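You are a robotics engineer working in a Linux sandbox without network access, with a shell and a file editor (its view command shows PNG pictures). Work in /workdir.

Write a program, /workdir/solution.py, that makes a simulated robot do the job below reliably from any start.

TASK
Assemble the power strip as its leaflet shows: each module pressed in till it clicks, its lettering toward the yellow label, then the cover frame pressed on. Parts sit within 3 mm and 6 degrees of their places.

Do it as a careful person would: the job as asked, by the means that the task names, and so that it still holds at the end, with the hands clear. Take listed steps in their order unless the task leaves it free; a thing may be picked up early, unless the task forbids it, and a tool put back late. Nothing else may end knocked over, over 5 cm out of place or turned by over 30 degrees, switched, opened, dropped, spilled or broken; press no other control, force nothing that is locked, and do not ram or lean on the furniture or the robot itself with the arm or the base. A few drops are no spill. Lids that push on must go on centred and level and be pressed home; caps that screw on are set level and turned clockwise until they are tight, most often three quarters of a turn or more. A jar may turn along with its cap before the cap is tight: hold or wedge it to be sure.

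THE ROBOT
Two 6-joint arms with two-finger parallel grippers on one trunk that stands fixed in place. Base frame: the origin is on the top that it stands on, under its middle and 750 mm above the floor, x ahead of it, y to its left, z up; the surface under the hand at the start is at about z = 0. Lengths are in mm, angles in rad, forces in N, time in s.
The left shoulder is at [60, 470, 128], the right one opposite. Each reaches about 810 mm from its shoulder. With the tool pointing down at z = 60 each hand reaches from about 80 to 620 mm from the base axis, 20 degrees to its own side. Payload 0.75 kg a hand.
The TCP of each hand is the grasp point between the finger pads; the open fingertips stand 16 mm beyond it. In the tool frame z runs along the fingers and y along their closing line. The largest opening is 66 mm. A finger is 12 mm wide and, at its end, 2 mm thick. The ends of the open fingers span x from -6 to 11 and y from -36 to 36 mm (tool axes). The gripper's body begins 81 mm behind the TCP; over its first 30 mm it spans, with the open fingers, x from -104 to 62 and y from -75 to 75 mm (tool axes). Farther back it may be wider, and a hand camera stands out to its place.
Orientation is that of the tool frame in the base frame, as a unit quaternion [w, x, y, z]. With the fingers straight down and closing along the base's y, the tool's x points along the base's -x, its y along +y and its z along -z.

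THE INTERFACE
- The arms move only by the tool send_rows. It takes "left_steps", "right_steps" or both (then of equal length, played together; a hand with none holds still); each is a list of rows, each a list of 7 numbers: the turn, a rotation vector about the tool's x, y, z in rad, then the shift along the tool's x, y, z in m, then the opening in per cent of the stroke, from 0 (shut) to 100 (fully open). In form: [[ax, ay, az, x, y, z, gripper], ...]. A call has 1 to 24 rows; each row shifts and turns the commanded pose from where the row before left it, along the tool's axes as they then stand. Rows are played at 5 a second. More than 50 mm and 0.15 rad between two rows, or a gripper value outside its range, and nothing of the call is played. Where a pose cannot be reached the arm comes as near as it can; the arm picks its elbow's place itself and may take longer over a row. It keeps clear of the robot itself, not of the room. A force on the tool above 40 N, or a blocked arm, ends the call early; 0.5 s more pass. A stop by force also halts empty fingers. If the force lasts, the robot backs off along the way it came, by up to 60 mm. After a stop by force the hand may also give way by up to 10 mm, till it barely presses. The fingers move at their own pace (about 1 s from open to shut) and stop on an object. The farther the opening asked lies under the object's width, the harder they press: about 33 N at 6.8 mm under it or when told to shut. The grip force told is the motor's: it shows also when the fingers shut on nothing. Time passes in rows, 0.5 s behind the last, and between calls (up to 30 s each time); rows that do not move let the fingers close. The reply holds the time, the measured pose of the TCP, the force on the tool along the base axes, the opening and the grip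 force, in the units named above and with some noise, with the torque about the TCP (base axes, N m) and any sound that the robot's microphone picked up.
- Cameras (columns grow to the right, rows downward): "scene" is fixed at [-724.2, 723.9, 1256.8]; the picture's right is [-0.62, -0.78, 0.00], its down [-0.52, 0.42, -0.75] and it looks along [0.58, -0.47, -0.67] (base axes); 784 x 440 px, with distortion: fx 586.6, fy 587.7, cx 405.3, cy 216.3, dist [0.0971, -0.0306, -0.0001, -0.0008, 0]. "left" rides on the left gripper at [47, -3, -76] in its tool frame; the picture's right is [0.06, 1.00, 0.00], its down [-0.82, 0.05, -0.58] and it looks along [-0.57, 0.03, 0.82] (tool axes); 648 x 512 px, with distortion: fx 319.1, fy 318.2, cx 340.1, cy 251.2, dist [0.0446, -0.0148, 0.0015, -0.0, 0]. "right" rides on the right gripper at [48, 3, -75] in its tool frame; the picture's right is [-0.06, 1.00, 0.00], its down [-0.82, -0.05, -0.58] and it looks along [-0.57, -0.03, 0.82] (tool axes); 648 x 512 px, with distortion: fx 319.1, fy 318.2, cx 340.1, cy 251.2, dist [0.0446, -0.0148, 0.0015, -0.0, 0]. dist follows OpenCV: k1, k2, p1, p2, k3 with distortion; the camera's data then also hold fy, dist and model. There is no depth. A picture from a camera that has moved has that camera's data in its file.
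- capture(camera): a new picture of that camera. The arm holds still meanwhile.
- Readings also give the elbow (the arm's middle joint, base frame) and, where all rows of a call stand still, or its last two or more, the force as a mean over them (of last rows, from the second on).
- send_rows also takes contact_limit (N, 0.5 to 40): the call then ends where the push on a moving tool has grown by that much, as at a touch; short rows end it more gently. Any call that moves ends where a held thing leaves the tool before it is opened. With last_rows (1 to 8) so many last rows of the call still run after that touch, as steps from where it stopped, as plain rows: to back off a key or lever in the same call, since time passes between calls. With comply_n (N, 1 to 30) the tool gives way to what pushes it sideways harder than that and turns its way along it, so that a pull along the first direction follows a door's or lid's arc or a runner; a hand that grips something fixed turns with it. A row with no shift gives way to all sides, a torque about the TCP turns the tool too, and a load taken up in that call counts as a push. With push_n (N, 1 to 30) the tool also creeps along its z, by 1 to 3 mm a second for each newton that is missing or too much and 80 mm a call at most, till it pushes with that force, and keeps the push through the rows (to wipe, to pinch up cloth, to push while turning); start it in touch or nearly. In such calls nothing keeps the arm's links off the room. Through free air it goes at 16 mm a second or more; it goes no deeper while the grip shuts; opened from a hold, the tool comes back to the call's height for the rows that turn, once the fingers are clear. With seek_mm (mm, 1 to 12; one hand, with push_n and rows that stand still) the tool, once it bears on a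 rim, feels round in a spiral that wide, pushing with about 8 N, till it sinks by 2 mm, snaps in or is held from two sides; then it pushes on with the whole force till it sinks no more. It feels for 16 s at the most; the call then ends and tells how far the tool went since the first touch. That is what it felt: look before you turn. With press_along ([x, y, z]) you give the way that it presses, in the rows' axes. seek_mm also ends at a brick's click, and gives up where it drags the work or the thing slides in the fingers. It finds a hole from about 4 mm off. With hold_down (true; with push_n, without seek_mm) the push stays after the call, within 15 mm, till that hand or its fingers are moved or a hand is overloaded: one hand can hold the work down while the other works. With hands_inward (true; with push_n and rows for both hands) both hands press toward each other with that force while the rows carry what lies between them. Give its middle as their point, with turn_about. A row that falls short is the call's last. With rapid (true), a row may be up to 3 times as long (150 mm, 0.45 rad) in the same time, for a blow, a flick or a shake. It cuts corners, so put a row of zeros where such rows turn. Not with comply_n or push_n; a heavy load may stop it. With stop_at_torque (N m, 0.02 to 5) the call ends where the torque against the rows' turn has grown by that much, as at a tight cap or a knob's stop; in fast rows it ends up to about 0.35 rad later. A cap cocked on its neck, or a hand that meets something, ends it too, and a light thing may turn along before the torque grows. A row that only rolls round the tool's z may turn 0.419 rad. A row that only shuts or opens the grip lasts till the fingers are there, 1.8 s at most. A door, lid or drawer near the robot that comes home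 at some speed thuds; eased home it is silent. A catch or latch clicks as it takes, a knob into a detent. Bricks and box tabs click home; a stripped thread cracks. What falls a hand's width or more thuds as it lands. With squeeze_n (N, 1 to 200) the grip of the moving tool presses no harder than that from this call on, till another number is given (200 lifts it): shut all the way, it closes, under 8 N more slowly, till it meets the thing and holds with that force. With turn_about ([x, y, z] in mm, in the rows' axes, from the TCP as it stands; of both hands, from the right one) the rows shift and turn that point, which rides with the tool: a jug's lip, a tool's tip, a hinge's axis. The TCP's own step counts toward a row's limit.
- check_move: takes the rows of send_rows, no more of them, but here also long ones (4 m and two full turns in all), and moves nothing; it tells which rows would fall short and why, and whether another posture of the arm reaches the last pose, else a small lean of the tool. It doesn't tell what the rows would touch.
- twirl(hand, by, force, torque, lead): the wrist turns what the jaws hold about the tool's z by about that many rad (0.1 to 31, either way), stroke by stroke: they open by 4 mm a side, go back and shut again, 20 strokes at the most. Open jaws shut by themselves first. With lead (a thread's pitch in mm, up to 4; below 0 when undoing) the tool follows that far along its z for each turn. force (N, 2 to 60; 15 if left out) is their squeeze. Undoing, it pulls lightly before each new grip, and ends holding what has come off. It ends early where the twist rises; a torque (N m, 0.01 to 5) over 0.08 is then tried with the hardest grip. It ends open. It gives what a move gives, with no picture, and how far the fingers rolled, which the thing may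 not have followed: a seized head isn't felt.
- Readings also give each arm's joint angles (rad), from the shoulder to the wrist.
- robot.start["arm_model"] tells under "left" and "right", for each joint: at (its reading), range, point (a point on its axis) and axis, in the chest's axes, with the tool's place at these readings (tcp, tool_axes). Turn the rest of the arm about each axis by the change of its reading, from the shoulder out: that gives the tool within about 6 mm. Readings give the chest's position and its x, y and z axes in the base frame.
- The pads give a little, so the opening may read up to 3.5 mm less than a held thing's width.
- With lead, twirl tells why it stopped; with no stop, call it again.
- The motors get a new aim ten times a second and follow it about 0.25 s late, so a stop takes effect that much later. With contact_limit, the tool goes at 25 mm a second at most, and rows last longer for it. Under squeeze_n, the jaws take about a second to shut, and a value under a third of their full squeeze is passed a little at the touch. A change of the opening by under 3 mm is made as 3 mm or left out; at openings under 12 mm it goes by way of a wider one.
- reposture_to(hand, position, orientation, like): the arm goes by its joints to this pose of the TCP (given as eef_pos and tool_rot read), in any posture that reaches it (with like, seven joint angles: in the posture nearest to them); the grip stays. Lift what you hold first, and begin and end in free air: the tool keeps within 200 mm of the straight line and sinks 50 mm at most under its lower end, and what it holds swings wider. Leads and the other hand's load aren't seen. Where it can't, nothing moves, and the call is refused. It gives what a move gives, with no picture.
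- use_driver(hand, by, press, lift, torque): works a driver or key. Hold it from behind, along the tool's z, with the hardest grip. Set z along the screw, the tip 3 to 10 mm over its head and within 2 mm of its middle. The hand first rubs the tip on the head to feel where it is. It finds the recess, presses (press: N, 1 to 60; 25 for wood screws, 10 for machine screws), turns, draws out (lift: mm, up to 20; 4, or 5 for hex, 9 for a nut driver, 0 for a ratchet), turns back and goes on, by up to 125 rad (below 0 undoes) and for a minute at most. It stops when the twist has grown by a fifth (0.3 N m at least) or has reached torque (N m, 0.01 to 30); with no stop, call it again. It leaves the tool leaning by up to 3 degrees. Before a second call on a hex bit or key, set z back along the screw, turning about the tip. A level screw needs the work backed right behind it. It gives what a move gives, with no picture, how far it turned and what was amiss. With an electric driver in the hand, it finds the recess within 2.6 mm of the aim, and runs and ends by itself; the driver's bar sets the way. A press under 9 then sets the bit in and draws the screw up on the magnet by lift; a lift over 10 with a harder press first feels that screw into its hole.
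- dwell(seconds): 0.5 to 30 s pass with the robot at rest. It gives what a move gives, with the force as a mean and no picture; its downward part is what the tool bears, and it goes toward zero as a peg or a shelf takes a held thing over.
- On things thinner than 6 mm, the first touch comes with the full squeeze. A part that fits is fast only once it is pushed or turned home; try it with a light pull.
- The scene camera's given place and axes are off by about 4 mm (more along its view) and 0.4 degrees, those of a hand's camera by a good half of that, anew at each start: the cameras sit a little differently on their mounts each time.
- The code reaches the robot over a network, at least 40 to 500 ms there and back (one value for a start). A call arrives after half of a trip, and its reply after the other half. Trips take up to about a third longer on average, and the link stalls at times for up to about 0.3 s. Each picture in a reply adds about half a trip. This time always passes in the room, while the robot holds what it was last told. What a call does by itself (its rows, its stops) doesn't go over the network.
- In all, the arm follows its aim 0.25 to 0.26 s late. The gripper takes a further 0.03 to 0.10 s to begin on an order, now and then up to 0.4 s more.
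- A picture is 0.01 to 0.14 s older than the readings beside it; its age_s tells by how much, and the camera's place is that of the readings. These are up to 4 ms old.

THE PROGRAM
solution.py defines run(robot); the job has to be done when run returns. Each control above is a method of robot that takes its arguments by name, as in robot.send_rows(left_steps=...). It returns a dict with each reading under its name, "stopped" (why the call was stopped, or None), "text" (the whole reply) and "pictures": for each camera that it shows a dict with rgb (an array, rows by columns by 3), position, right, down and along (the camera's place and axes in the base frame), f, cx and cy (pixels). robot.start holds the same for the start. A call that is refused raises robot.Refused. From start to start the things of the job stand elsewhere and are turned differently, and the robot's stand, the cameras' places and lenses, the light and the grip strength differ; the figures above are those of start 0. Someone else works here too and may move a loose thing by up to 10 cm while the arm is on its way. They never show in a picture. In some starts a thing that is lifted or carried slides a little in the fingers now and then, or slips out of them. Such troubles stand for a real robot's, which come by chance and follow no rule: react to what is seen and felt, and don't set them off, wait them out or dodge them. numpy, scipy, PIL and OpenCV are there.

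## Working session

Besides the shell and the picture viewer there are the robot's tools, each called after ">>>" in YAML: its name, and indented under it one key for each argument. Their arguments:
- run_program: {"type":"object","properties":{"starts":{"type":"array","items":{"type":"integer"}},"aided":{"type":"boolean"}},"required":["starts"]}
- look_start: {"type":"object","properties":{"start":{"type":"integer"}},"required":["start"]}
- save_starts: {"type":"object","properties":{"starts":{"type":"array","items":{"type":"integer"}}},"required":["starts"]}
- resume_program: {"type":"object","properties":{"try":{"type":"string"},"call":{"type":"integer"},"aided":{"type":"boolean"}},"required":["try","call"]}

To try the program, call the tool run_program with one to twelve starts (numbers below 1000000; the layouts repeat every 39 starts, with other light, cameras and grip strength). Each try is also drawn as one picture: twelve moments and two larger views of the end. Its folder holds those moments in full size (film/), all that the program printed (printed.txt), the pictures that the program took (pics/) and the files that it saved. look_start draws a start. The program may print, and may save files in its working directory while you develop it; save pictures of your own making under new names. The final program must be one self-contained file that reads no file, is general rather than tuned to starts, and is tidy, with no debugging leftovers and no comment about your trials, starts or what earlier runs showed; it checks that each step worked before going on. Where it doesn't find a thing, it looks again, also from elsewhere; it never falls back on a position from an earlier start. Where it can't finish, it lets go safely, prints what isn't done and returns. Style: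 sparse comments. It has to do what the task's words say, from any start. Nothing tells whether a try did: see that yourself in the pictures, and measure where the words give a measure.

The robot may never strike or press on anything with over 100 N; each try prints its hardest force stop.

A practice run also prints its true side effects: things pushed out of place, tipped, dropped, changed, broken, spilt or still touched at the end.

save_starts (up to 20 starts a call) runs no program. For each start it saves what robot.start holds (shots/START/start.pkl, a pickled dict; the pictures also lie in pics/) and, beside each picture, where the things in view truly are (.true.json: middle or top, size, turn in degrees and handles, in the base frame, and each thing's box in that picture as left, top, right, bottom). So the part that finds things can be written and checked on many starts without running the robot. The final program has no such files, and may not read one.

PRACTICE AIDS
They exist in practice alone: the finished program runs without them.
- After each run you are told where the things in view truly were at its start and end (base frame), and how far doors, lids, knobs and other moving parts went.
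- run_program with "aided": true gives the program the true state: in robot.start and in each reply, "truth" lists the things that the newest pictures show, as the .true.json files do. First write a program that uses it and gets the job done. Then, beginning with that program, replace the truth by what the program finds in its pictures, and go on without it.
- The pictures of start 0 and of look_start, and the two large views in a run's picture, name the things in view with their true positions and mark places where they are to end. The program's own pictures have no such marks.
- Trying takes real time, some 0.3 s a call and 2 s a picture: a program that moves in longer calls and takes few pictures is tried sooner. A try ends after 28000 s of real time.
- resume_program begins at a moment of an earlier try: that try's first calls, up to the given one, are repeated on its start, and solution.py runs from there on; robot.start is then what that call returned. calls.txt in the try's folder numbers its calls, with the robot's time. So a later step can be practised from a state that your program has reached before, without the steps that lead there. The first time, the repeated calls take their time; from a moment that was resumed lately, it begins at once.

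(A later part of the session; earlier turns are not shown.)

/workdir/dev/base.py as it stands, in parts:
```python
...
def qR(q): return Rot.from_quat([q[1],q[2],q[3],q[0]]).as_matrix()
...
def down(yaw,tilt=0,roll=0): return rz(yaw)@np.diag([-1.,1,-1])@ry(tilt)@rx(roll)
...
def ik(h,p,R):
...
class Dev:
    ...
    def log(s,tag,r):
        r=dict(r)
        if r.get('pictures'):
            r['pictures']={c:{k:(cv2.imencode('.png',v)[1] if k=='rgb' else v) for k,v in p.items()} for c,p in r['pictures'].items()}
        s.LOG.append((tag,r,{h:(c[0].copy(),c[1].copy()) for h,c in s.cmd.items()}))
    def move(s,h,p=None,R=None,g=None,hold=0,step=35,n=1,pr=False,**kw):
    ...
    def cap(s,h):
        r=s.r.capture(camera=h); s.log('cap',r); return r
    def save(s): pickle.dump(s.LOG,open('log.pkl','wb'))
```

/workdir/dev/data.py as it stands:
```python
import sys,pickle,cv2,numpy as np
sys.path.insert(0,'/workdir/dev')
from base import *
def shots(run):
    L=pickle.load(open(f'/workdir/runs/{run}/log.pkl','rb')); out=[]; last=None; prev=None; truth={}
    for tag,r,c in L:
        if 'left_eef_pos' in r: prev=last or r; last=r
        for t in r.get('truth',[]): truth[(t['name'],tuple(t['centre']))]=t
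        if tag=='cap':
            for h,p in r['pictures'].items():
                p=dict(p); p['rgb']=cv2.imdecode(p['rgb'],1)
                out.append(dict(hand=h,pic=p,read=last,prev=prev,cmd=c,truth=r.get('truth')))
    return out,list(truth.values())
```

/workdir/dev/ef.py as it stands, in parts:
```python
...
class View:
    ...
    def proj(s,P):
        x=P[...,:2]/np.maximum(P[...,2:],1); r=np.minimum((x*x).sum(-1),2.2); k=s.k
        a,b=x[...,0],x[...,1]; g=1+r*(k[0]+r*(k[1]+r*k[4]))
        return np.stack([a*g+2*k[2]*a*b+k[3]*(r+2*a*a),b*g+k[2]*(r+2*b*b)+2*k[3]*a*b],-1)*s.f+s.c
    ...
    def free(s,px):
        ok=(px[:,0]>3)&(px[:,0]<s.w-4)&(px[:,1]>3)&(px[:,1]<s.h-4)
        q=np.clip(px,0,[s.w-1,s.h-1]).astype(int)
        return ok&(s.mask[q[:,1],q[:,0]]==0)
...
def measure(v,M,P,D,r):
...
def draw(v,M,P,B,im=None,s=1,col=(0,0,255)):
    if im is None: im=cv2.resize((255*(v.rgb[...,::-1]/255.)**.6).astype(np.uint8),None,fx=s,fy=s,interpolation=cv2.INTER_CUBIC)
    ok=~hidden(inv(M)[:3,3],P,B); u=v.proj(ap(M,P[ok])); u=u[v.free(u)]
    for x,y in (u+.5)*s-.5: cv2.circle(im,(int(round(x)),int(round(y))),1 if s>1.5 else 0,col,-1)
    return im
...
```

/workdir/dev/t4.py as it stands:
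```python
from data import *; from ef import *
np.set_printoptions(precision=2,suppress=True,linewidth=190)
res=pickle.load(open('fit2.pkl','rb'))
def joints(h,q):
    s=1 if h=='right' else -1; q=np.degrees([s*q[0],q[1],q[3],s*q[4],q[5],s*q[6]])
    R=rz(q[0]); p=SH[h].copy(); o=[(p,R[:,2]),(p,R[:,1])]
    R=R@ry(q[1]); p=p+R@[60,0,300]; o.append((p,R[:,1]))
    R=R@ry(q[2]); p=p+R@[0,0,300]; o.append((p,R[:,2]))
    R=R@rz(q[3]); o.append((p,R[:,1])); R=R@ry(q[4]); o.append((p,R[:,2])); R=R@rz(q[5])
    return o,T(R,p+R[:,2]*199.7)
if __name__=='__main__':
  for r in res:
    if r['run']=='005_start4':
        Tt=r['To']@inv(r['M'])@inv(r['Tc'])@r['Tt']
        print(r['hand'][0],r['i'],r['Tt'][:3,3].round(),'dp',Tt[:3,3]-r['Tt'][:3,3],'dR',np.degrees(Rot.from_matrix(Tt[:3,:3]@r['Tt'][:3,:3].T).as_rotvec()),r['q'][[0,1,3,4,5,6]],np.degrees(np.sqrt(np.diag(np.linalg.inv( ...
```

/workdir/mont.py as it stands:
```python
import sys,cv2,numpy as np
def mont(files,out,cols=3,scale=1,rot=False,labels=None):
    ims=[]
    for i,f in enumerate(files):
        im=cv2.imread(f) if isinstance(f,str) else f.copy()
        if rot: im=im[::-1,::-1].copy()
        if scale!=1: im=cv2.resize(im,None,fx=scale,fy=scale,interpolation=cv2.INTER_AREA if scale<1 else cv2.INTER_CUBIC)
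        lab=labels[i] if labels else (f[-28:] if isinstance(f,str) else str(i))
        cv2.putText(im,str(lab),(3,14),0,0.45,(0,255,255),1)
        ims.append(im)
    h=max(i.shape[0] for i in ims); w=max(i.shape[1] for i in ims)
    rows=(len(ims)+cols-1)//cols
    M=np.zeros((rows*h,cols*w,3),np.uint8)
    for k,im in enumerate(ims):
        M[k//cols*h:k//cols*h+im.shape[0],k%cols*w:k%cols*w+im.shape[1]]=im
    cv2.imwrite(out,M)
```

```bash
cd /workdir/dev; cat > t5.py <<'E'
from t4 import *
from scipy.optimize import least_squares
import matplotlib
E
cat > t5.py <<'E'
from t4 import *
from scipy.optimize import least_squares
def twists(r):
    o,_=joints(r['hand'],r['q']); return np.array([np.r_[a,np.cross(p,a)] for p,a in o])
def exw(t,a):
    w=t[:3]; p=np.cross(w,t[3:]); R=Rot.from_rotvec(w*a).as_matrix(); return T(R,p-R@p)
def pred(r,dq,m):
    A=np.eye(4)
    for t,a in zip(r['tw'],dq): A=A@exw(t,a)
    return A@r['Tc']@ex(m)
for r in res:
    r['tw']=twists(r); o,Tt=joints(r['hand'],r['q'])
    masses=[(o[1][0]*.4+o[2][0]*.6,.8,1),(o[2][0]*.4+o[3][0]*.6,.7,2),(o[3][0]+Tt[:3,:3]@[-10,0,70],.9,5)]
    r['g']=np.array([sum(np.cross(c-p,[0,0,-m*9.81])@a for c,m,l in masses if l>=j)/1000 for j,(p,a) in enumerate(o)])
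    s=1 if r['hand']=='right' else -1
    r['dq']=(r['q']-r['qp'])[[0,1,3,4,5,6]]*[s,1,1,s,1,s]
for run in sorted({r['run'] for r in res}):
    Rs=[r for r in res if r['run']==run]
    def un(x,r): k=3+12*(r['hand']=='right'); return x[k:k+6],x[k+6:k+12],r['To']@ex([0,0,x[0],x[1],x[2],0])
    def f(x):
        o=[]
        for r in Rs:
            dq,m,To=un(x,r); Tc=pred(r,dq,m); e=lg(inv(r['M'])@inv(Tc)@To)
            Jq=np.stack([lg(inv(To)@exw(t,1e-5)@To)/1e-5 for t in r['tw']],1)
            C=np.linalg.inv(r['H'])+Jq@np.diag(np.radians([.1,.1,.1,.4,.5,.3])**2)@Jq.T
            o.append(np.linalg.solve(np.linalg.cholesky(C),e)); r['eq']=np.degrees(np.linalg.solve(Jq,e)); r['e']=e
        pr=np.r_[.005,.3,.3,np.tile(np.r_[[.05]*6,[.005]*3,[2.5]*3],2)]
        return np.r_[np.ravel(o),x/pr]
    s=least_squares(f,np.zeros(27),x_scale=np.r_[.005,.3,.3,np.tile(np.r_[[.01]*6,[.005]*3,[2.5]*3],2)]); x=s.x; f(x)
    print(run,len(Rs),'cost',round(s.cost),np.degrees(x[0]).round(2),x[1:3])
    for k,h in ((3,'left'),(15,'right')):
        print('  ',h,np.degrees(x[k:k+6]),np.degrees(x[k+6:k+9]),x[k+9:k+12],' sd joints',np.std([r['eq'] for r in Rs if r['hand']==h],0),'sd pos',np.std([r['e'][3:] for r in Rs if r['hand']==h],0))
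    if run=='005_start4':
        for r in Rs: print(r['hand'][0],r['i'],r['eq'],'dq',r['dq'],'g',r['g'][1:])
pickle.dump(res,open('fit3.pkl','wb'))
E
python3 t5.py
```

```text
005_start13 32 cost 140 0.52 [0.99 0.4 ]
   left [ 0.49 -0.1   0.28 -1.5   0.22  2.78] [-0.3  -0.27 -0.16] [ 0.21  0.77 -0.65]  sd joints [0.14 0.8  1.46 0.21 0.96 0.12] sd pos [0.35 0.46 0.24]
   right [-3.   -2.95  3.33 10.56 -3.07 -1.98] [-0.19  0.06  0.01] [-0.01  2.62 -1.82]  sd joints [0.48 0.85 1.69 0.62 0.99 0.56] sd pos [1.92 1.21 2.31]
005_start17 35 cost 81 -0.42 [-0.07 -0.07]
   left [-1.68  0.96 -0.2   3.74 -1.78 -2.09] [-0.04 -0.01 -0.02] [-0.69  2.23 -0.39]  sd joints [0.36 0.5  0.7  0.44 0.67 0.41] sd pos [0.4  0.63 0.52]
   right [ 0.49  1.2  -0.28 -2.7   0.49 -4.23] [-0.1  -0.02 -0.09] [ 2.04  1.64 -0.32]  sd joints [0.36 0.27 0.52 0.67 0.34 0.39] sd pos [0.44 0.33 0.31]
005_start33 37 cost 86 -0.37 [ 0.28 -0.23]
   left [ 0.41  0.07  0.04 -1.17 -0.21 -2.07] [-0.11  0.04  0.  ] [-0.59  2.79  2.47]  sd joints [0.36 0.28 0.46 0.48 0.34 0.36] sd pos [0.34 0.42 0.43]
   right [-1.74  0.14  0.02  1.31  2.34 -3.82] [-0.55  0.13  0.09] [-3.22  0.63 -0.21]  sd joints [0.34 0.55 0.79 0.46 0.68 0.48] sd pos [0.72 1.28 0.58]
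005_start4 40 cost 76 -0.09 [ 0.41 -0.26]
   left [-0.74  0.07 -0.34  0.8  -1.43  1.86] [-0.19  0.24  0.18] [ 1.4  -0.36 -1.08]  sd joints [0.26 0.46 0.82 0.43 0.56 0.22] sd pos [0.33 0.35 0.23]
   right [-0.57  0.85 -0.75 -0.87  1.88 -1.51] [-0.32 -0.12 -0.1 ] [-0.76  1.45 -6.41]  sd joints [0.25 0.52 0.89 0.39 0.64 0.28] sd pos [0.53 0.57 0.84]
l 7 [-0.07  0.03  0.03  0.14 -0.23 -0.  ] dq [-0.52  0.19 -0.17  0.43 -0.83  2.3 ] g [ 6.79  3.73 -0.12  0.15 -0.  ]
l 8 [-0.51 -1.    1.83  0.86 -1.16 -0.46] dq [ 0.13  0.5  -1.15 -0.41  1.03  0.14] g [ 9.    3.71  0.05 -0.07 -0.  ]
l 9 [ 0.52  0.85 -1.54 -0.94  1.07  0.51] dq [ 0.02 -0.03  0.16 -0.   -0.12 -0.42] g [ 9.01  3.82  0.08 -0.05 -0.  ]
l 10 [-0.19 -0.03  0.11  0.15 -0.05 -0.1 ] dq [-0.04 -0.28  0.65  0.08 -0.39 -0.35] g [ 7.77  3.72  0.04 -0.01 -0.  ]
l 11 [-0.35 -0.73  1.29  0.6  -0.85 -0.35] dq [-0.01  0.19 -0.66 -0.07  0.31 -0.1 ] g [8.8  3.91 0.08 0.1  0.01]
l 12 [-0.25 -0.2   0.29  0.38 -0.28 -0.25] dq [-0.01 -0.25  0.38  0.02 -0.08 -0.22] g [7.72 3.96 0.07 0.09 0.01]
l 13 [ 0.44  0.96 -1.74 -0.74  1.13  0.34] dq [ 0.07  0.32 -0.39 -0.04  0.17 -0.18] g [9.02 3.89 0.09 0.04 0.  ]
l 14 [-0.17  0.02 -0.06  0.26  0.06 -0.12] dq [-0.12 -0.43  0.65  0.09 -0.27 -0.39] g [7.17 3.98 0.01 0.1  0.01]
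l 15 [-0.04 -0.1   0.2   0.08 -0.05  0.01] dq [-0.01  0.45 -0.52  0.14  0.43 -0.13] g [ 8.97  3.77 -0.08 -0.11  0.  ]
l 16 [-0.17 -0.19  0.35  0.31 -0.28 -0.18] dq [ 0.1  -0.18  0.11 -0.21 -0.2  -0.31] g [8.44 3.94 0.02 0.07 0.  ]
l 17 [-0.1  -0.02  0.1   0.19 -0.12 -0.09] dq [ 0.02 -0.17  0.34 -0.03 -0.31 -0.15] g [7.72 4.03 0.03 0.16 0.  ]
l 18 [-0.03  0.07 -0.06  0.01  0.04 -0.03] dq [-0.01  0.22 -0.25  0.02  0.14 -0.33] g [ 8.68  3.96 -0.02  0.09  0.  ]
l 19 [-0.03  0.01  0.03  0.07 -0.06 -0.03] dq [ 0.   -0.07 -0.    0.05 -0.05 -0.22] g [ 8.46  4.04 -0.07  0.16  0.  ]
l 20 [ 0.27  0.35 -0.67 -0.45  0.48  0.16] dq [-0.03  0.19 -0.29 -0.05  0.22 -0.24] g [ 9.09  3.94 -0.06  0.08  0.  ]
l 21 [ 0.13  0.88 -1.51 -0.12  1.19 -0.09] dq [-0.05 -0.43  0.43  0.02  0.04 -0.29] g [ 7.09  3.9  -0.09  0.03  0.  ]
l 22 [-0.41 -0.31  0.53  0.62 -0.4  -0.27] dq [ 0.01  0.15  0.01 -0.03 -0.19 -0.32] g [ 7.86  3.91 -0.08  0.03  0.  ]
l 23 [ 0.02  0.12 -0.22  0.03  0.18  0.04] dq [-0.03  0.07 -0.12  0.16  0.04 -0.33] g [ 8.15  3.89 -0.19  0.01 -0.  ]
l 24 [ 0.04 -0.09  0.2  -0.08 -0.11  0.02] dq [ 0.1   0.26 -0.33 -0.15  0.08 -0.01] g [ 9.15  3.88 -0.09  0.   -0.  ]
l 26 [ 0.17  0.05 -0.13 -0.26  0.18  0.19] dq [-0.05 -0.01 -0.13  0.01  0.1  -0.5 ] g [ 8.15  3.82 -0.08 -0.06 -0.  ]
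l 27 [ 0.36  0.29 -0.48 -0.55  0.37  0.26] dq [-0.01  0.08 -0.24 -0.    0.15 -0.14] g [ 8.49  3.79 -0.06 -0.06 -0.  ]
l 28 [ 0.   -0.09  0.14 -0.02 -0.1  -0.11] dq [-0.05  0.18 -0.32  0.14  0.09 -0.42] g [ 9.05  3.7  -0.11 -0.05 -0.01]
r 35 [ 0.26 -0.86  1.44 -0.4  -0.84  0.35] dq [ 0.42  0.67 -1.36 -0.01  0.27  2.54] g [ 8.85  3.63  0.05 -0.07  0.  ]
r 36 [ 0.05  0.    0.21 -0.09 -0.17 -0.08] dq [-0.16 -0.5   1.17 -0.   -0.66 -0.38] g [ 6.53  3.56  0.07 -0.06 -0.  ]
r 38 [ 0.24 -1.09  1.97 -0.44 -1.27  0.32] dq [ 0.12  0.   -0.11 -0.04  0.04 -0.11] g [ 7.98  3.74  0.09 -0.04 -0.  ]
r 39 [-0.01 -0.07  0.3   0.04 -0.32 -0.19] dq [-0.05 -0.21  0.83 -0.   -0.63 -0.22] g [ 6.76  3.57  0.09 -0.01 -0.  ]
r 40 [-0.34  0.02 -0.1   0.27  0.11 -0.11] dq [ 0.11  0.14 -0.75  0.    0.59 -0.22] g [7.69 3.81 0.09 0.02 0.  ]
r 41 [ 0.03  0.04 -0.32  0.04  0.16  0.04] dq [-0.01  0.23  0.06 -0.   -0.27 -0.05] g [ 8.79  3.89  0.09  0.01 -0.  ]
r 42 [-0.21 -0.04  0.1   0.1  -0.09 -0.14] dq [-0.02 -0.34  0.28  0.    0.06 -0.34] g [ 7.23  3.93  0.08  0.04 -0.  ]
r 43 [-0.09  0.56 -1.46  0.21  0.87  0.17] dq [ 0.06  0.45 -0.63  0.    0.17 -0.29] g [ 9.17  3.89  0.06  0.06 -0.  ]
r 44 [-0.03  0.34 -0.3   0.11  0.33 -0.11] dq [-0.19 -0.55  1.02  0.11 -0.49 -0.52] g [ 6.6   3.8  -0.04  0.09  0.01]
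r 45 [ 0.06  0.22 -0.15  0.    0.1  -0.04] dq [-0.01  0.08 -0.12 -0.07  0.05 -0.12] g [ 7.06  3.84 -0.01  0.09  0.  ]
r 47 [ 0.03 -0.27  0.5  -0.17 -0.49  0.02] dq [-0.02 -0.46  0.82 -0.05 -0.37 -0.41] g [ 7.16  3.95 -0.01  0.08 -0.  ]
r 48 [-0.14 -0.13  0.19  0.05 -0.14 -0.15] dq [ 0.08  0.04 -0.07  0.04  0.03 -0.1 ] g [ 7.39  3.96 -0.04  0.07 -0.  ]
r 49 [ 0.08 -0.18  0.27 -0.13 -0.23 -0.04] dq [-0.04  0.    0.18  0.01 -0.19 -0.25] g [ 7.3   3.86 -0.06  0.07 -0.  ]
r 50 [ 0.04  0.11 -0.27 -0.08  0.18  0.04] dq [-0.06  0.14 -0.37  0.02  0.31 -0.3 ] g [ 8.01  3.89 -0.09  0.    0.01]
r 51 [ 0.51 -0.33  0.65 -0.75 -0.71  0.5 ] dq [-0.01 -0.12  0.44 -0.02 -0.36 -0.39] g [ 7.24  3.69 -0.08 -0.01  0.  ]
r 52 [-0.42  1.36 -1.96  0.31  1.38 -0.4 ] dq [-0.07 -0.01 -0.48 -0.01  0.56 -0.12] g [ 7.27  3.76 -0.08 -0.06  0.01]
r 54 [-0.33  0.3  -0.65  0.7   0.72 -0.34] dq [ 0.1   0.35 -0.51  0.03  0.23 -0.19] g [ 8.23  3.77 -0.12 -0.08  0.  ]
r 55 [-0.4   0.49 -0.83  0.85  0.77 -0.54] dq [-0.02 -0.08  0.09 -0.07 -0.09 -0.31] g [ 7.89  3.78 -0.06 -0.05 -0.  ]
r 56 [ 0.44 -0.52  0.81 -0.71 -0.76  0.53] dq [ 0.06  0.02  0.01 -0.04 -0.06 -0.02] g [ 7.97  3.78 -0.03 -0.03 -0.  ]
```

```bash
cd /workdir; cat > dev/ex2.py <<'E'
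def run(robot):
    D=Dev(robot)
    park={'left':[230,470,230],'right':[230,-470,230]}
    for h in park: D.move(h,park[h],down(0))
    def look(h,c,yaw,ang,dist,tilt=0):
        R=down(yaw,tilt); d=R@np.array([-np.sin(np.radians(ang)),0,np.cos(np.radians(ang))])
        D.move(h,np.array(c)-d*dist-R@[47,0,-76],R); D.cap(h)
    D.move('left',[260,230,150],down(-30))
    for yaw in (-30,60): 
        look('left',[317,180,11],yaw,50,175); look('left',[317,180,11],yaw,25,135)
    D.move('left',[260,230,150],down(-30)); 
    look('left',[317,180,11],-120,25,135); look('left',[317,180,11],-120,40,155)
    D.move('left',[260,230,150],down(-30)); D.move('left',[250,200,230],down(-90)); 
    look('right',[314,-206,13],19,15,130,10); look('right',[314,-206,13],109,15,130,10)
    look('right',[159,-277,13],69,15,130,10); look('right',[159,-277,13],-21,15,130,10)
    D.move('right',[230,-150,200],down(90,-40)); 
    for yaw in (-90,0,-180):
        D.move('left',[230,130,130],down(yaw) if yaw>-180 else down(-90)); D.move('left',R=down(yaw)); D.cap('right')
    D.move('left',R=down(-90)); D.move('left',park['left'],down(0))
    h='right'; p=np.array([250,-70,110.]); D.move(h,p,down(99),pr=True)
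    for d in [[0,0,0]]*2+[[0,0,-4]]*5+[[1,0,0]]*4+[[-1,0,0]]*5+[[0,1,0]]*5+[[0,-1,0]]*7+[[0,0,-1]]*5+[[0,0,3]]*6:
        p=p+d; r=D.move(h,p); print(d,np.round(np.array(r[h+'_eef_pos'])-[250,-70,110],1),np.round(np.array(r[h+'_eef_pos'])-p,1),r[h+'_force'],r[h+'_joint angles'])
    D.save()
E
cat dev/base.py dev/ex2.py > solution.py
```

```text
(no output)
```

>>> run_program:
  starts: [4]

```text
start 4: the program ran to its end; ended at 96 s after 78 calls; force stops 0; side effects: none; picture: runs/006_start4/film.png
truly, at the start (base frame, mm): strip housing middle [253.0, -29.0, 15.0], turned -81.0 degrees; white socket module middle [119.0, -109.0, 13.0], turned -75.0 degrees; white socket module middle [159.0, -277.0, 13.0], turned -21.0 degrees; orange charger module middle [314.0, -206.0, 13.0], turned 19.0 degrees; white socket module middle [114.0, 0.0, 13.0], turned -60.0 degrees; blue data module middle [376.0, -331.0, 11.0], turned -148.0 degrees; blue data module middle [317.0, 180.0, 11.0], turned 60.0 degrees; cover frame middle [363.0, -14.0, 6.0], turned -88.0 degrees; power strip leaflet middle [529.0, 100.0, 133.0], turned -90.0 degrees
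truly, at the end (base frame, mm): strip housing middle [253.0, -29.0, 15.0], turned -81.0 degrees; white socket module middle [119.0, -109.0, 13.0], turned -75.0 degrees; white socket module middle [159.0, -277.0, 13.0], turned -21.0 degrees; orange charger module middle [314.0, -206.0, 13.0], turned 19.0 degrees; white socket module middle [114.0, 0.0, 13.0], turned -60.0 degrees; blue data module middle [317.0, 180.0, 11.0], turned 60.0 degrees; cover frame middle [363.0, -14.0, 6.0], turned -88.0 degrees; tea towel middle [446.0, 465.0, 3.0], its own corners [[320.0, 565.0, 1.0], [319.0, 559.0, 3.0], [327.0, 560.0, 4.0], [330.0, 563.0, 7.0]], 26% lying open; power strip leaflet middle [529.0, 100.0, 133.0], turned -90.0 degrees
0] [  1.4  -0.1 -20.1] [ 2.4 -2.1 -0.1] [0.6, -0.8, 1.6] [1.127, 0.356, 0.0, 1.55, -0.007, 1.237, -0.595]
[0, 1, 0] [  1.3   0.  -20.1] [ 2.3 -3.  -0.1] [-3.5, -8.0, -2.0] [1.127, 0.356, 0.0, 1.55, -0.007, 1.237, -0.595]
[0, 1, 0] [  1.    1.6 -19.2] [ 2.  -2.4  0.8] [-5.0, -11.7, -1.5] [1.129, 0.358, 0.0, 1.545, -0.007, 1.239, -0.593]
[0, 1, 0] [  0.1   2.4 -19.6] [ 1.1 -2.6  0.4] [-4.4, -10.9, -1.5] [1.133, 0.36, 0.0, 1.543, -0.007, 1.239, -0.59]
[0, -1, 0] [  0.1   2.5 -19.6] [ 1.1 -1.5  0.4] [-2.5, -7.1, -0.7] [1.133, 0.36, 0.0, 1.543, -0.007, 1.239, -0.59]
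[0, -1, 0] [  0.1   2.6 -19.6] [ 1.1 -0.4  0.4] [-0.5, 0.2, 1.0] [1.133, 0.36, 0.0, 1.543, -0.007, 1.239, -0.59]
[0, -1, 0] [  0.1   2.5 -19.7] [1.1 0.5 0.3] [-0.6, 1.2, 2.2] [1.133, 0.36, 0.0, 1.543, -0.007, 1.239, -0.59]
[0, -1, 0] [ -0.4   1.6 -20.1] [ 0.6  0.6 -0.1] [3.1, 6.3, 1.4] [1.133, 0.36, 0.0, 1.545, -0.007, 1.239, -0.592]
[0, -1, 0] [ -0.8   0.7 -21.2] [ 0.2  0.7 -1.2] [3.2, 7.3, 2.5] [1.133, 0.36, 0.0, 1.548, -0.007, 1.239, -0.592]
[0, -1, 0] [ -1.    0.  -22.1] [ 0.   1.  -2.1] [3.1, 8.3, 1.8] [1.133, 0.36, 0.0, 1.552, -0.007, 1.237, -0.592]
[0, -1, 0] [ -1.4  -0.7 -23.2] [-0.4  1.3 -3.2] [4.2, 9.0, 1.0] [1.133, 0.36, 0.0, 1.557, -0.007, 1.236, -0.592]
[0, 0, -1] [  0.1  -1.5 -23.5] [ 1.1  0.5 -2.5] [4.3, 8.7, 2.0] [1.129, 0.36, 0.0, 1.559, -0.007, 1.234, -0.595]
[0, 0, -1] [  0.2  -1.4 -23.8] [ 1.2  0.6 -1.8] [2.3, 5.7, 1.3] [1.129, 0.36, 0.0, 1.559, -0.007, 1.232, -0.595]
[0, 0, -1] [ -0.2  -1.6 -24.5] [ 0.8  0.4 -1.5] [3.7, 7.9, 0.9] [1.129, 0.36, 0.0, 1.562, -0.007, 1.229, -0.595]
[0, 0, -1] [ -0.2  -1.9 -25.8] [ 0.8  0.1 -1.8] [3.1, 7.4, 1.4] [1.129, 0.36, 0.0, 1.566, -0.007, 1.223, -0.595]
[0, 0, -1] [ -0.2  -2.  -25.9] [ 0.8  0.  -0.9] [1.3, 4.1, 0.3] [1.129, 0.358, 0.0, 1.567, -0.007, 1.223, -0.595]
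[0, 0, 3] [ -0.2  -2.  -25.9] [ 0.8  0.  -3.9] [2.1, 6.0, -0.3] [1.129, 0.358, 0.0, 1.567, -0.007, 1.223, -0.595]
[0, 0, 3] [ -0.5  -3.1 -25.7] [ 0.5 -1.1 -6.7] [1.1, 2.3, -4.0] [1.129, 0.358, 0.0, 1.567, -0.007, 1.23, -0.595]
[0, 0, 3] [ -1.2  -3.9 -24.7] [-0.2 -1.9 -8.7] [-1.4, -1.9, -5.4] [1.129, 0.358, 0.0, 1.564, -0.007, 1.239, -0.595]
[0, 0, 3] [ -1.1  -3.8 -22.4] [-0.1 -1.8 -9.4] [-0.7, 0.0, -5.8] [1.129, 0.358, 0.0, 1.557, -0.007, 1.25, -0.595]
[0, 0, 3] [ -1.3  -4.4 -22. ] [ -0.3  -2.4 -12. ] [0.5, 2.0, -6.7] [1.129, 0.358, 0.0, 1.555, -0.007, 1.255, -0.595]
[0, 0, 3] [ -1.1  -4.3 -19.2] [ -0.1  -2.3 -12.2] [0.5, 1.9, -7.6] [1.129, 0.356, 0.0, 1.548, -0.007, 1.265, -0.595]
```

```bash
cd /workdir; head -22 runs/006_start4/printed.txt | cut -c1-150; cd dev; python3 -c "
from data import *
sys.path.insert(0,'..')
from mont import *
S,T=shots('006_start4')
G=lambda i:(255*(S[i]['pic']['rgb'][...,::-1]/255.)**0.6).astype(np.uint8)
def crop(i,c,r=80): return cv2.resize(G(i)[c[1]-r:c[1]+r,c[0]-r:c[0]+r],(480,480),interpolation=cv2.INTER_CUBIC)
a=[crop(0,(340,335)),crop(2,(340,335)),crop(1,(340,195)),crop(3,(340,195)),crop(6,(335,135)),crop(8,(335,135)),crop(4,(340,195)),crop(5,(340,280))]
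mont(a,'../v/a.png',cols=4)
mont([G(i)[::-1,::-1] for i in (10,11,12)],'../v/b.png',cols=3)
"
```

```text
right [250. -70. 110.] err [ 0.3 -2.1 -1. ] [ 0.  -0.2 -0.1] F [-5.1, -10.7, -2.6] gap 66.0 0.2 None 63.7 []
[0, 0, 0] [ 1.  -1.5 -1.3] [ 1.  -1.5 -1.3] [-5.5, -11.1, -1.9] [1.126, 0.332, 0.0, 1.522, -0.005, 1.288, -0.599]
[0, 0, 0] [ 1.1 -1.4 -1.3] [ 1.1 -1.4 -1.3] [-5.0, -11.0, -2.4] [1.126, 0.332, 0.0, 1.522, -0.007, 1.288, -0.599]
[0, 0, -4] [ 1.2 -0.9 -1.6] [ 1.2 -0.9  2.4] [-1.9, -2.8, 1.9] [1.126, 0.333, 0.0, 1.522, -0.007, 1.286, -0.599]
[0, 0, -4] [ 2.2  0.5 -4.1] [2.2 0.5 3.9] [0.5, 1.2, 4.3] [1.126, 0.337, 0.0, 1.524, -0.007, 1.274, -0.599]
[0, 0, -4] [ 2.   0.3 -7.3] [2.  0.3 4.7] [0.5, 0.8, 5.5] [1.126, 0.34, 0.0, 1.531, -0.007, 1.265, -0.599]
[0, 0, -4] [  1.7   0.  -12.2] [1.7 0.  3.8] [0.3, 0.6, 4.4] [1.126, 0.344, 0.0, 1.541, -0.007, 1.251, -0.599]
[0, 0, -4] [  1.8   0.  -15.6] [1.8 0.  4.4] [1.1, 1.5, 4.9] [1.126, 0.347, 0.0, 1.55, -0.007, 1.239, -0.599]
[1, 0, 0] [  1.8  -0.2 -16.6] [ 0.8 -0.2  3.4] [-1.1, -1.1, 4.7] [1.126, 0.349, 0.0, 1.55, -0.007, 1.239, -0.599]
[1, 0, 0] [  1.8  -0.3 -18. ] [-0.2 -0.3  2. ] [-1.9, -5.0, 1.6] [1.126, 0.351, 0.0, 1.55, -0.007, 1.239, -0.599]
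[1, 0, 0] [  2.5  -0.5 -18.5] [-0.5 -0.5  1.5] [-3.4, -7.4, 0.2] [1.124, 0.353, 0.0, 1.55, -0.007, 1.239, -0.6]
[1, 0, 0] [  3.4  -1.  -19.8] [-0.6 -1.   0.2] [-5.5, -11.2, -0.9] [1.122, 0.356, 0.0, 1.55, -0.007, 1.239, -0.602]
[-1, 0, 0] [  3.5  -0.9 -19.7] [ 0.5 -0.9  0.3] [-3.0, -6.5, 0.0] [1.122, 0.356, 0.0, 1.55, -0.007, 1.239, -0.602]
[-1, 0, 0] [  3.5  -0.9 -19.7] [ 1.5 -0.9  0.3] [-1.6, -3.1, 0.8] [1.122, 0.356, 0.0, 1.548, -0.007, 1.239, -0.602]
[-1, 0, 0] [  3.5  -0.9 -19.8] [ 2.5 -0.9  0.2] [0.8, 1.1, 1.4] [1.122, 0.356, 0.0, 1.548, -0.007, 1.239, -0.602]
[-1, 0, 0] [  3.5  -0.9 -19.9] [ 3.5 -0.9  0.1] [2.9, 4.8, 3.1] [1.122, 0.356, 0.0, 1.548, -0.007, 1.239, -0.6]
[-1, 0, 0] [  2.6  -0.6 -19.8] [ 3.6 -0.6  0.2] [2.4, 3.3, 2.0] [1.124, 0.356, 0.0, 1.55, -0.007, 1.237, -0.599]
[0, 1, 0] [  2.2  -0.5 -19.9] [ 3.2 -1.5  0.1] [0.3, -2.6, -0.2] [1.126, 0.356, 0.0, 1.55, -0.007, 1.237, -0.597]
[0, 1, 0] [  1.4  -0.1 -20.1] [ 2.4 -2.1 -0.1] [0.6, -0.8, 1.6] [1.127, 0.356, 0.0, 1.55, -0.007, 1.237, -0.595]
[0, 1, 0] [  1.3   0.  -20.1] [ 2.3 -3.  -0.1] [-3.5, -8.0, -2.0] [1.127, 0.356, 0.0, 1.55, -0.007, 1.237, -0.595]
[0, 1, 0] [  1.    1.6 -19.2] [ 2.  -2.4  0.8] [-5.0, -11.7, -1.5] [1.129, 0.358, 0.0, 1.545, -0.007, 1.239, -0.593]
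[0, 1, 0] [  0.1   2.4 -19.6] [ 1.1 -2.6  0.4] [-4.4, -10.9, -1.5] [1.133, 0.36, 0.0, 1.543, -0.007, 1.239, -0.59]
```

View /workdir/v/a.png

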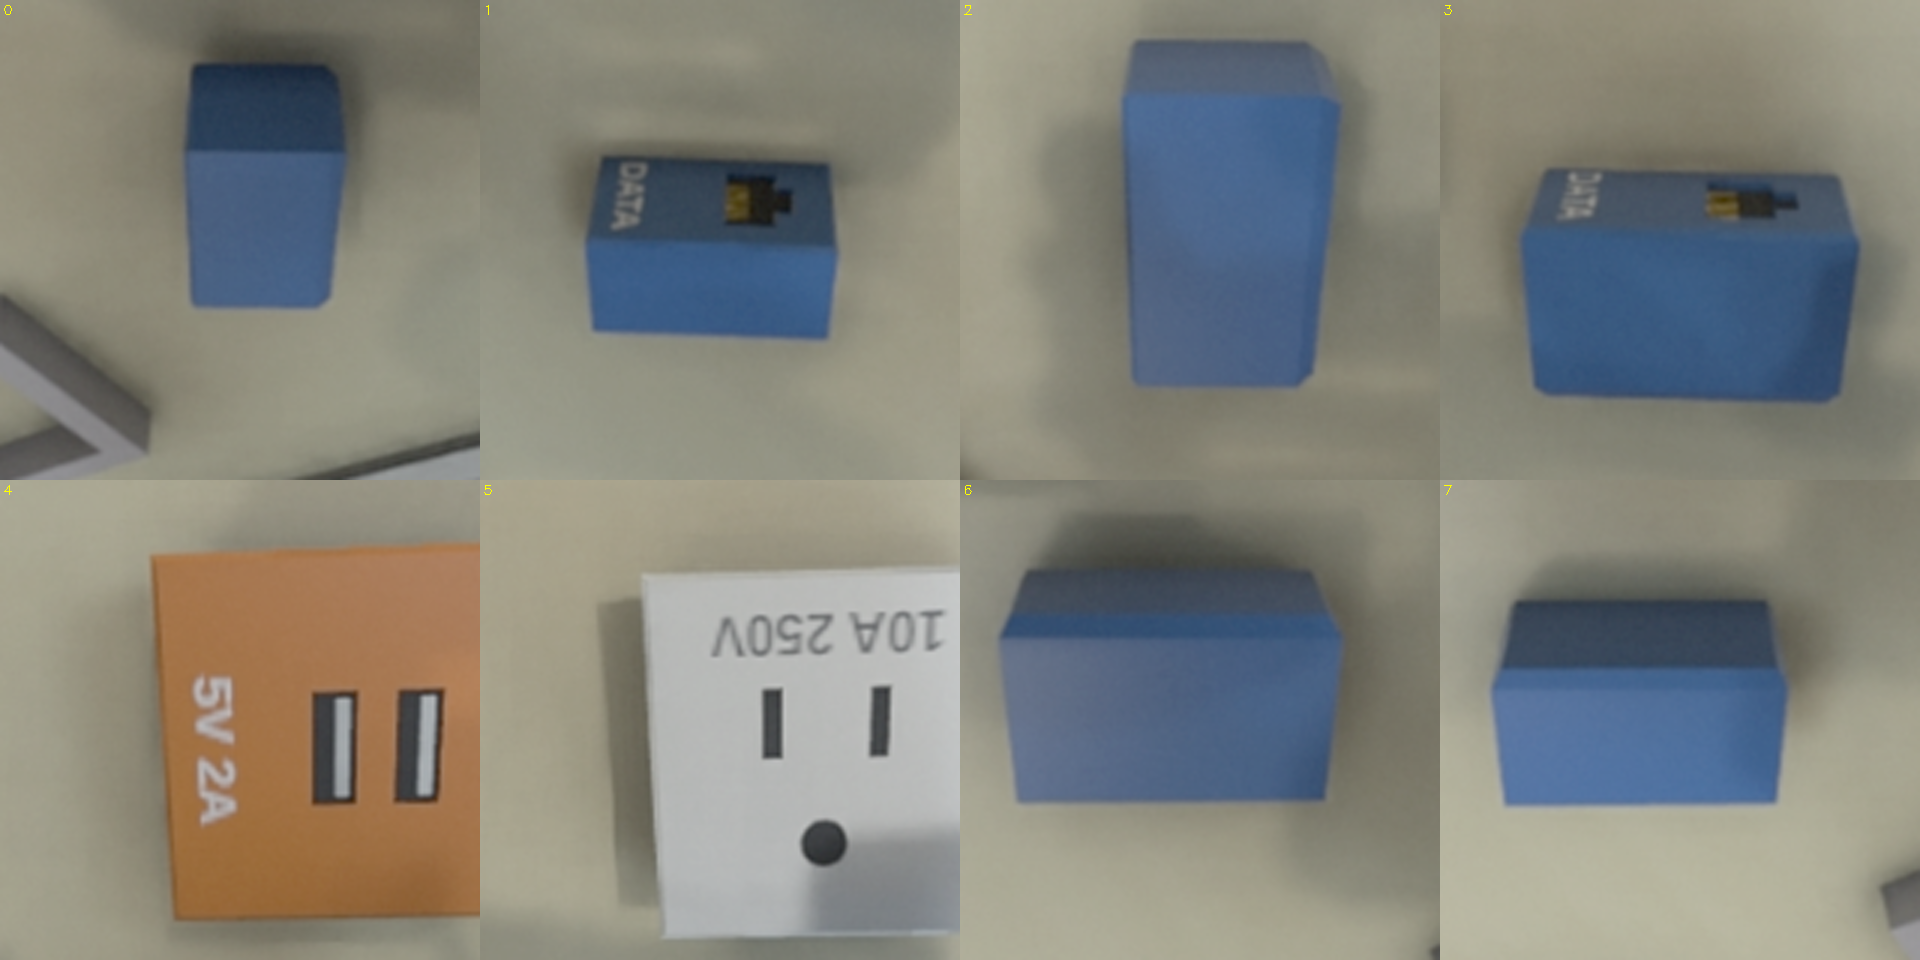

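View /workdir/v/b.png

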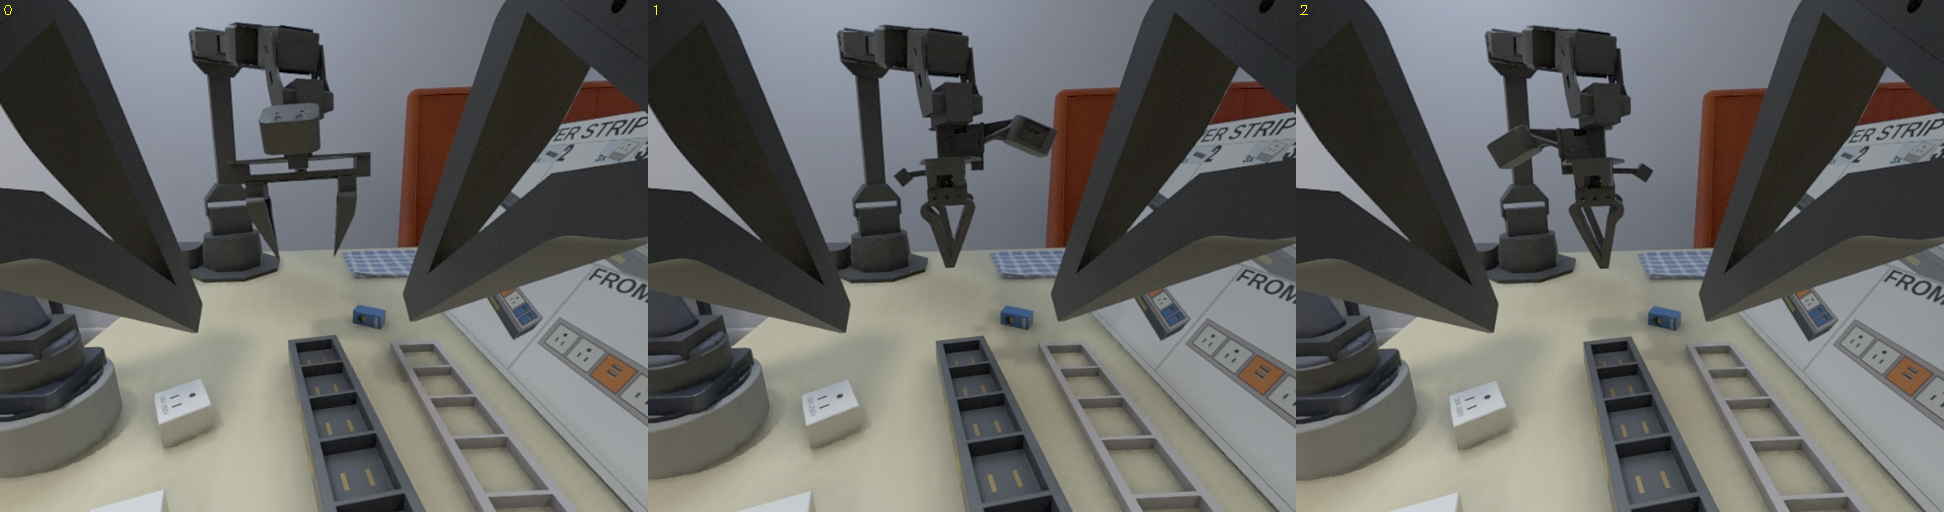

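```bash
cd /workdir/dev; cat > t6.py <<'E'
from t4 import *
for run in ['005_start4','006_start4','005_start13','005_start17','005_start33']:
  L=pickle.load(open(f'/workdir/runs/{run}/log.pkl','rb'))
  for h in ('left','right'):
    rows=[];prev=None;pc=None
    for tag,r,c in L:
        if h+'_eef_pos' not in r: continue
        q=np.array(r[h+'_joint angles']); qc=ik(h,*c[h])
        if prev is not None and qc is not None and pc is not None and abs(qc-pc).max()>1e-5 and abs(qc-q).max()<.2:
            o,Tt=joints(h,q)
            masses=[(o[1][0]*.4+o[2][0]*.6,.8,1),(o[2][0]*.4+o[3][0]*.6,.7,2),(o[3][0]+Tt[:3,:3]@[-10,0,70],.9,5)]
            g=np.array([sum(np.cross(c-p,[0,0,-m*9.81])@a for c,m,l in masses if l>=j)/1000 for j,(p,a) in enumerate(o)])
            rows.append(np.r_[(qc-q)[[0,1,3,4,5,6]],(q-prev)[[0,1,3,4,5,6]],g])
        prev=q;pc=qc
    A=np.array(rows); s=''
    for j in range(6):
        for sg in (1,-1):
            k=A[:,6+j]*sg>(.0025 if run[2]=='6' and h=='right' else .03)
            if k.sum()>1: s+=' %5.1f±%3.1f'%(1000*np.median(A[k,j]),1000*np.std(A[k,j]))
            else: s+='    -     '
        s+=' |'
    print(run[4:].ljust(7),h[0],s)
    if run=='005_start4' and h=='right':
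        k=np.argsort(A[:,13]); print(np.c_[A[k,13],np.sign(A[k,7]),A[k,1]*1000].T.round(1))
E
python3 t6.py
```

```text
start4  l   -1.6±2.2   2.9±7.8 |  11.2±4.8 -13.5±8.6 |   1.7±8.2 -13.9±8.6 |   9.0±3.5  -1.2±6.3 |   9.5±4.1  -3.6±9.4 |   5.7±5.8   2.6±8.6 |
start4  r    1.4±3.4  -1.9±3.9 |  -0.9±10.9 -21.7±8.9 |   7.8±5.8  -3.5±19.0 |   8.6±2.4   4.0±1.4 |   1.9±10.9  -7.5±4.1 |   6.7±4.6  -3.1±4.1 |
[[  1.4   1.4   2.8   4.4   5.4   6.4   6.5   6.6   6.8   7.1   7.2   7.2   7.2   7.3   7.3   7.4   7.7   7.9   8.    8.    8.    8.    8.2   8.8   8.9   9.    9.2]
 [ -1.   -1.   -1.   -1.    1.   -1.   -1.   -1.   -1.    1.   -1.   -1.   -1.   -1.    0.    1.    1.   -1.    1.    0.    1.    1.    1.    1.    1.    1.    1. ]
 [ -3.4  -8.4 -10.  -10.5   6.2 -19.2 -21.8 -21.7 -24.8   2.1 -30.1 -26.1 -28.8   8.   -4.    5.3  -0.9 -29.7   0.2 -23.9   8.   -1.3   1.6  -4.2 -12.9 -31.4 -12. ]]
start4  l    4.4±3.1   2.0±10.6 |  15.0±4.3  -8.8±4.4 |   1.2±8.4 -14.2±6.2 |    -         -      |   7.4±2.5   4.6±6.1 |   7.9±6.0   0.4±6.6 |
start4  r    1.2±2.6  -1.5±2.2 |   4.9±1.7  -8.4±9.8 |   8.2±2.9  -6.9±3.5 |   3.9±5.5   1.6±1.4 |   2.9±2.2  -4.9±5.8 |  -3.0±2.5  -5.4±1.9 |
start13 l   -1.0±1.8   0.1±6.1 |   6.8±8.7 -20.0±13.2 |   5.3±9.3 -14.6±27.1 |  13.1±0.9   2.5±1.8 |   9.0±14.4  -1.2±7.8 |   1.7±4.8  -5.6±7.4 |
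start13 r   -1.4±4.2  -3.6±11.5 |  10.5±7.2 -13.1±9.3 |   4.7±5.7 -15.4±15.4 |  12.0±2.8   4.6±2.0 |   6.2±7.0  -1.3±4.4 |   4.7±3.0 -10.4±9.0 |
start17 l   -1.9±2.6  -3.8±3.3 |   5.8±2.4 -16.7±9.2 |   6.0±7.0 -10.0±3.7 |  16.0±2.5   7.5±2.0 |   5.4±4.2  -4.6±4.2 |  -1.5±4.2 -10.7±5.1 |
start17 r   -2.7±2.4  -2.8±11.5 |   9.7±5.8 -15.0±9.8 |   2.7±7.1 -11.8±9.9 |  10.9±3.5   5.0±2.4 |   4.7±4.5   2.8±8.2 |   0.4±11.3  -5.3±6.4 |
start33 l   -0.7±1.5  -0.7±6.5 |   5.1±6.7 -21.0±11.5 |   6.3±8.6  -4.1±13.7 |  19.1±3.1   7.0±2.9 |   2.0±8.3  -4.6±8.1 |   4.0±4.6  -6.6±10.0 |
start33 r   -1.8±3.3  -1.5±11.1 |  14.4±2.4 -10.5±7.1 |  -1.9±6.8 -14.6±4.3 |  10.0±2.6   3.0±2.1 |   7.9±4.0   2.7±5.6 |   0.9±10.1  -7.3±9.0 |
```

```bash
cd /workdir/dev; cat > t7.py <<'E'
from data import *; from ef import *
from scipy.optimize import least_squares
sys.path.insert(0,'/workdir'); from mont import *
np.set_printoptions(precision=2,suppress=True,linewidth=190)
V=[]
def add(key,pic,read,h):
    v=View(pic); Tt=T(qR(read[h+'_tool_rot']),read[h+'_eef_pos']); V.append(dict(key=key,v=v,M=inv(v.T)@Tt,gap=read[h+'_finger_gap'],h=h))
for run in ['005_start4','005_start13','005_start17','005_start33']:
    S,_=shots(run)
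    for i in (1,2,3,29,30,31): add((run,S[i]['hand']),S[i]['pic'],S[i]['read'],S[i]['hand'])
for s in range(40):
    d=pickle.load(open(f'/workdir/shots/{s}/start.pkl','rb'))
    for h in ('left','right'): add((s,h),d['pictures'][h],d,h)
for h in ('left','right'):
    A=np.array([np.r_[inv(x['M'])[:3,3],np.degrees(Rot.from_matrix(inv(x['M'])[:3,:3]).as_rotvec()),x['v'].f,x['v'].c,x['v'].k[:2]] for x in V if x['h']==h]); print(h,A.mean(0),A.std(0))
x=[x for x in V if x['key']==('005_start13','left')][0]
Mi=inv(x['M'])
def bp(px,y):
    d=Mi[:3,:3]@x['v'].ray(px)[0]; return Mi[:3,3]+d*(y-Mi[1,3])/d[1]
g=np.array([bp(p,-33-y)*[1,-1,1]-[0,33,0] for p,y in (((232,174),1.5),((237,204),0),((125,470),3),((0,220),14))]); print(g)
def pts(g,gap):
    P=[];D=[]
    for s in(-1,1):
        G=(g+[0,gap/2,0])*[1,s,1]
        for a,b,n in((0,1,4),(1,2,24),(0,3,14)):
            t=(np.arange(n)+.7)/(n+.4); P.append(G[a]+t[:,None]*(G[b]-G[a])); D.append(np.tile((G[b]-G[a])/np.linalg.norm(G[b]-G[a]),(n,1)))
    return np.vstack(P),np.vstack(D)
keys=sorted({x['key'] for x in V},key=str); m={k:np.zeros(6) for k in keys}; g0=g.copy()
for r in (25,25,15,10,6,4,3,2,2,2):
    A=np.eye(12)*.01; b=-(g-g0).ravel()*.01; blocks={}
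    for x in V:
        v=x['v']; M=x['M']@ex(m[x['key']]); P,D=pts(g,x['gap']); ok=v.free(v.proj(ap(M,P))); 
        q,n,w,d=measure(v,M,P[ok],D[ok],r); u=v.proj(ap(M,P[ok])); x['d']=d
        J=np.stack([((v.proj(ap(M@ex(np.eye(6)[k]*h),P[ok]))-u)*n).sum(1)/h for k,h in enumerate([1e-4]*3+[1e-2]*3)],1)
        G=np.stack([((v.proj(ap(M,pts(g+np.eye(12)[k].reshape(4,3)*.01,x['gap'])[0][ok]))-u)*n).sum(1)/.01 for k in range(12)],1)
        ww=np.sqrt(w/(1+(d/(r/3))**2))/(r/3); blocks.setdefault(x['key'],[]).append(np.c_[J,G,d]*ww[:,None])
    W=np.diag(1/np.array([.004]*3+[2]*3)**2); sol={}
    for k in keys:
        X=np.vstack(blocks[k]); J,G,d=X[:,:6],X[:,6:18],X[:,18]; Hi=np.linalg.inv(J.T@J+W); bj=J.T@d-W@m[k]
        A+=G.T@G-G.T@J@Hi@J.T@G; b+=G.T@d-G.T@J@Hi@bj; sol[k]=(Hi,bj,J.T@G)
    dg=np.linalg.solve(A,b); g=g+dg.reshape(4,3)
    for k in keys: Hi,bj,JG=sol[k]; m[k]=m[k]+Hi@(bj-JG@dg)
print(g); A=np.array([m[k] for k in keys]); print(np.degrees(A[:,:3].std(0)),A[:,3:].mean(0),A[:,3:].std(0),abs(A[:,3:]).max(0))
print(np.array([np.median(abs(x['d'])) for x in V]).round(1))
for k in keys:
    if isinstance(k[0],str): print(k,np.degrees(m[k][:3]),m[k][3:])
mont([draw(x['v'],x['M']@ex(m[x['key']]),pts(g,x['gap'])[0],np.zeros((0,2,3)),s=1.6)[220:] for x in (V[8],V[24])],'/workdir/v/a.png',cols=2)
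E
python3 t7.py
```

```text
left [ 47.15  -2.79 -75.31 -28.09 -26.45  83.61 319.1  318.2  340.1  251.2    0.04  -0.01] [0.97 1.01 0.23 0.07 0.08 0.08 0.   0.   0.   0.   0.   0.  ]
right [ 47.12   2.82 -76.05 -26.85 -28.56  90.23 319.1  318.2  340.1  251.2    0.04  -0.01] [0.42 0.24 0.28 0.07 0.08 0.07 0.   0.   0.   0.   0.   0.  ]
[[  5.04   1.5   25.54]
 [ -3.82  -0.    21.58]
 [-21.02   3.   -49.85]
 [ 21.75  14.   -35.68]]
[[  8.17   0.58  17.59]
 [ -1.68   0.08  16.33]
 [-25.24   6.6  -48.59]
 [ 17.88  21.82 -31.01]]
[0.18 0.13 0.22] [-0.   -0.09 -0.  ] [1.65 1.3  2.38] [4.32 3.58 5.91]
[0.4 0.2 0.1 0.2 0.1 0.3 0.2 0.2 0.6 0.2 0.2 0.2 0.2 0.2 0.2 0.6 0.1 0.2 0.4 0.2 0.3 0.7 0.2 0.3 0.2 0.1 0.7 0.1 0.1 0.1 0.1 0.  0.1 0.1 0.1 0.1 0.1 0.1 0.1 0.1 0.1 0.1 0.1 0.1 0.1 0.1 0.5
 0.1 0.1 0.1 0.1 0.1 0.1 0.2 0.1 0.1 0.1 0.  0.1 0.1 0.1 0.1 0.1 0.1 0.1 0.1 0.1 0.1 0.3 0.3 0.1 0.1 0.5 0.1 0.1 0.1 0.1 0.1 0.1 0.1 0.1 0.1 0.1 0.1 0.1 0.1 0.1 0.1 0.3 0.1 0.2 0.3 0.3 0.1
 0.1 0.1 0.1 0.1 0.1 0.1 0.2 0.1 0.1 0.1]
('005_start13', 'left') [-0.14  0.12 -0.09] [ 0.98  1.85 -0.51]
('005_start13', 'right') [-0.15 -0.12  0.08] [ 2.42 -0.37 -3.26]
('005_start17', 'left') [ 0.12 -0.15 -0.08] [ 2.25 -0.62 -2.69]
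('005_start17', 'right') [-0.04 -0.04 -0.45] [ 2.02 -2.34 -0.58]
('005_start33', 'left') [ 0.21 -0.02  0.11] [ 3.89  1.87 -2.77]
('005_start33', 'right') [ 0.09  0.24 -0.17] [ 1.68  3.06 -2.04]
('005_start4', 'left') [ 0.52 -0.04 -0.03] [ 0.91 -1.54  0.3 ]
('005_start4', 'right') [-0.23  0.08  0.11] [-1.26  0.56  1.51]
```

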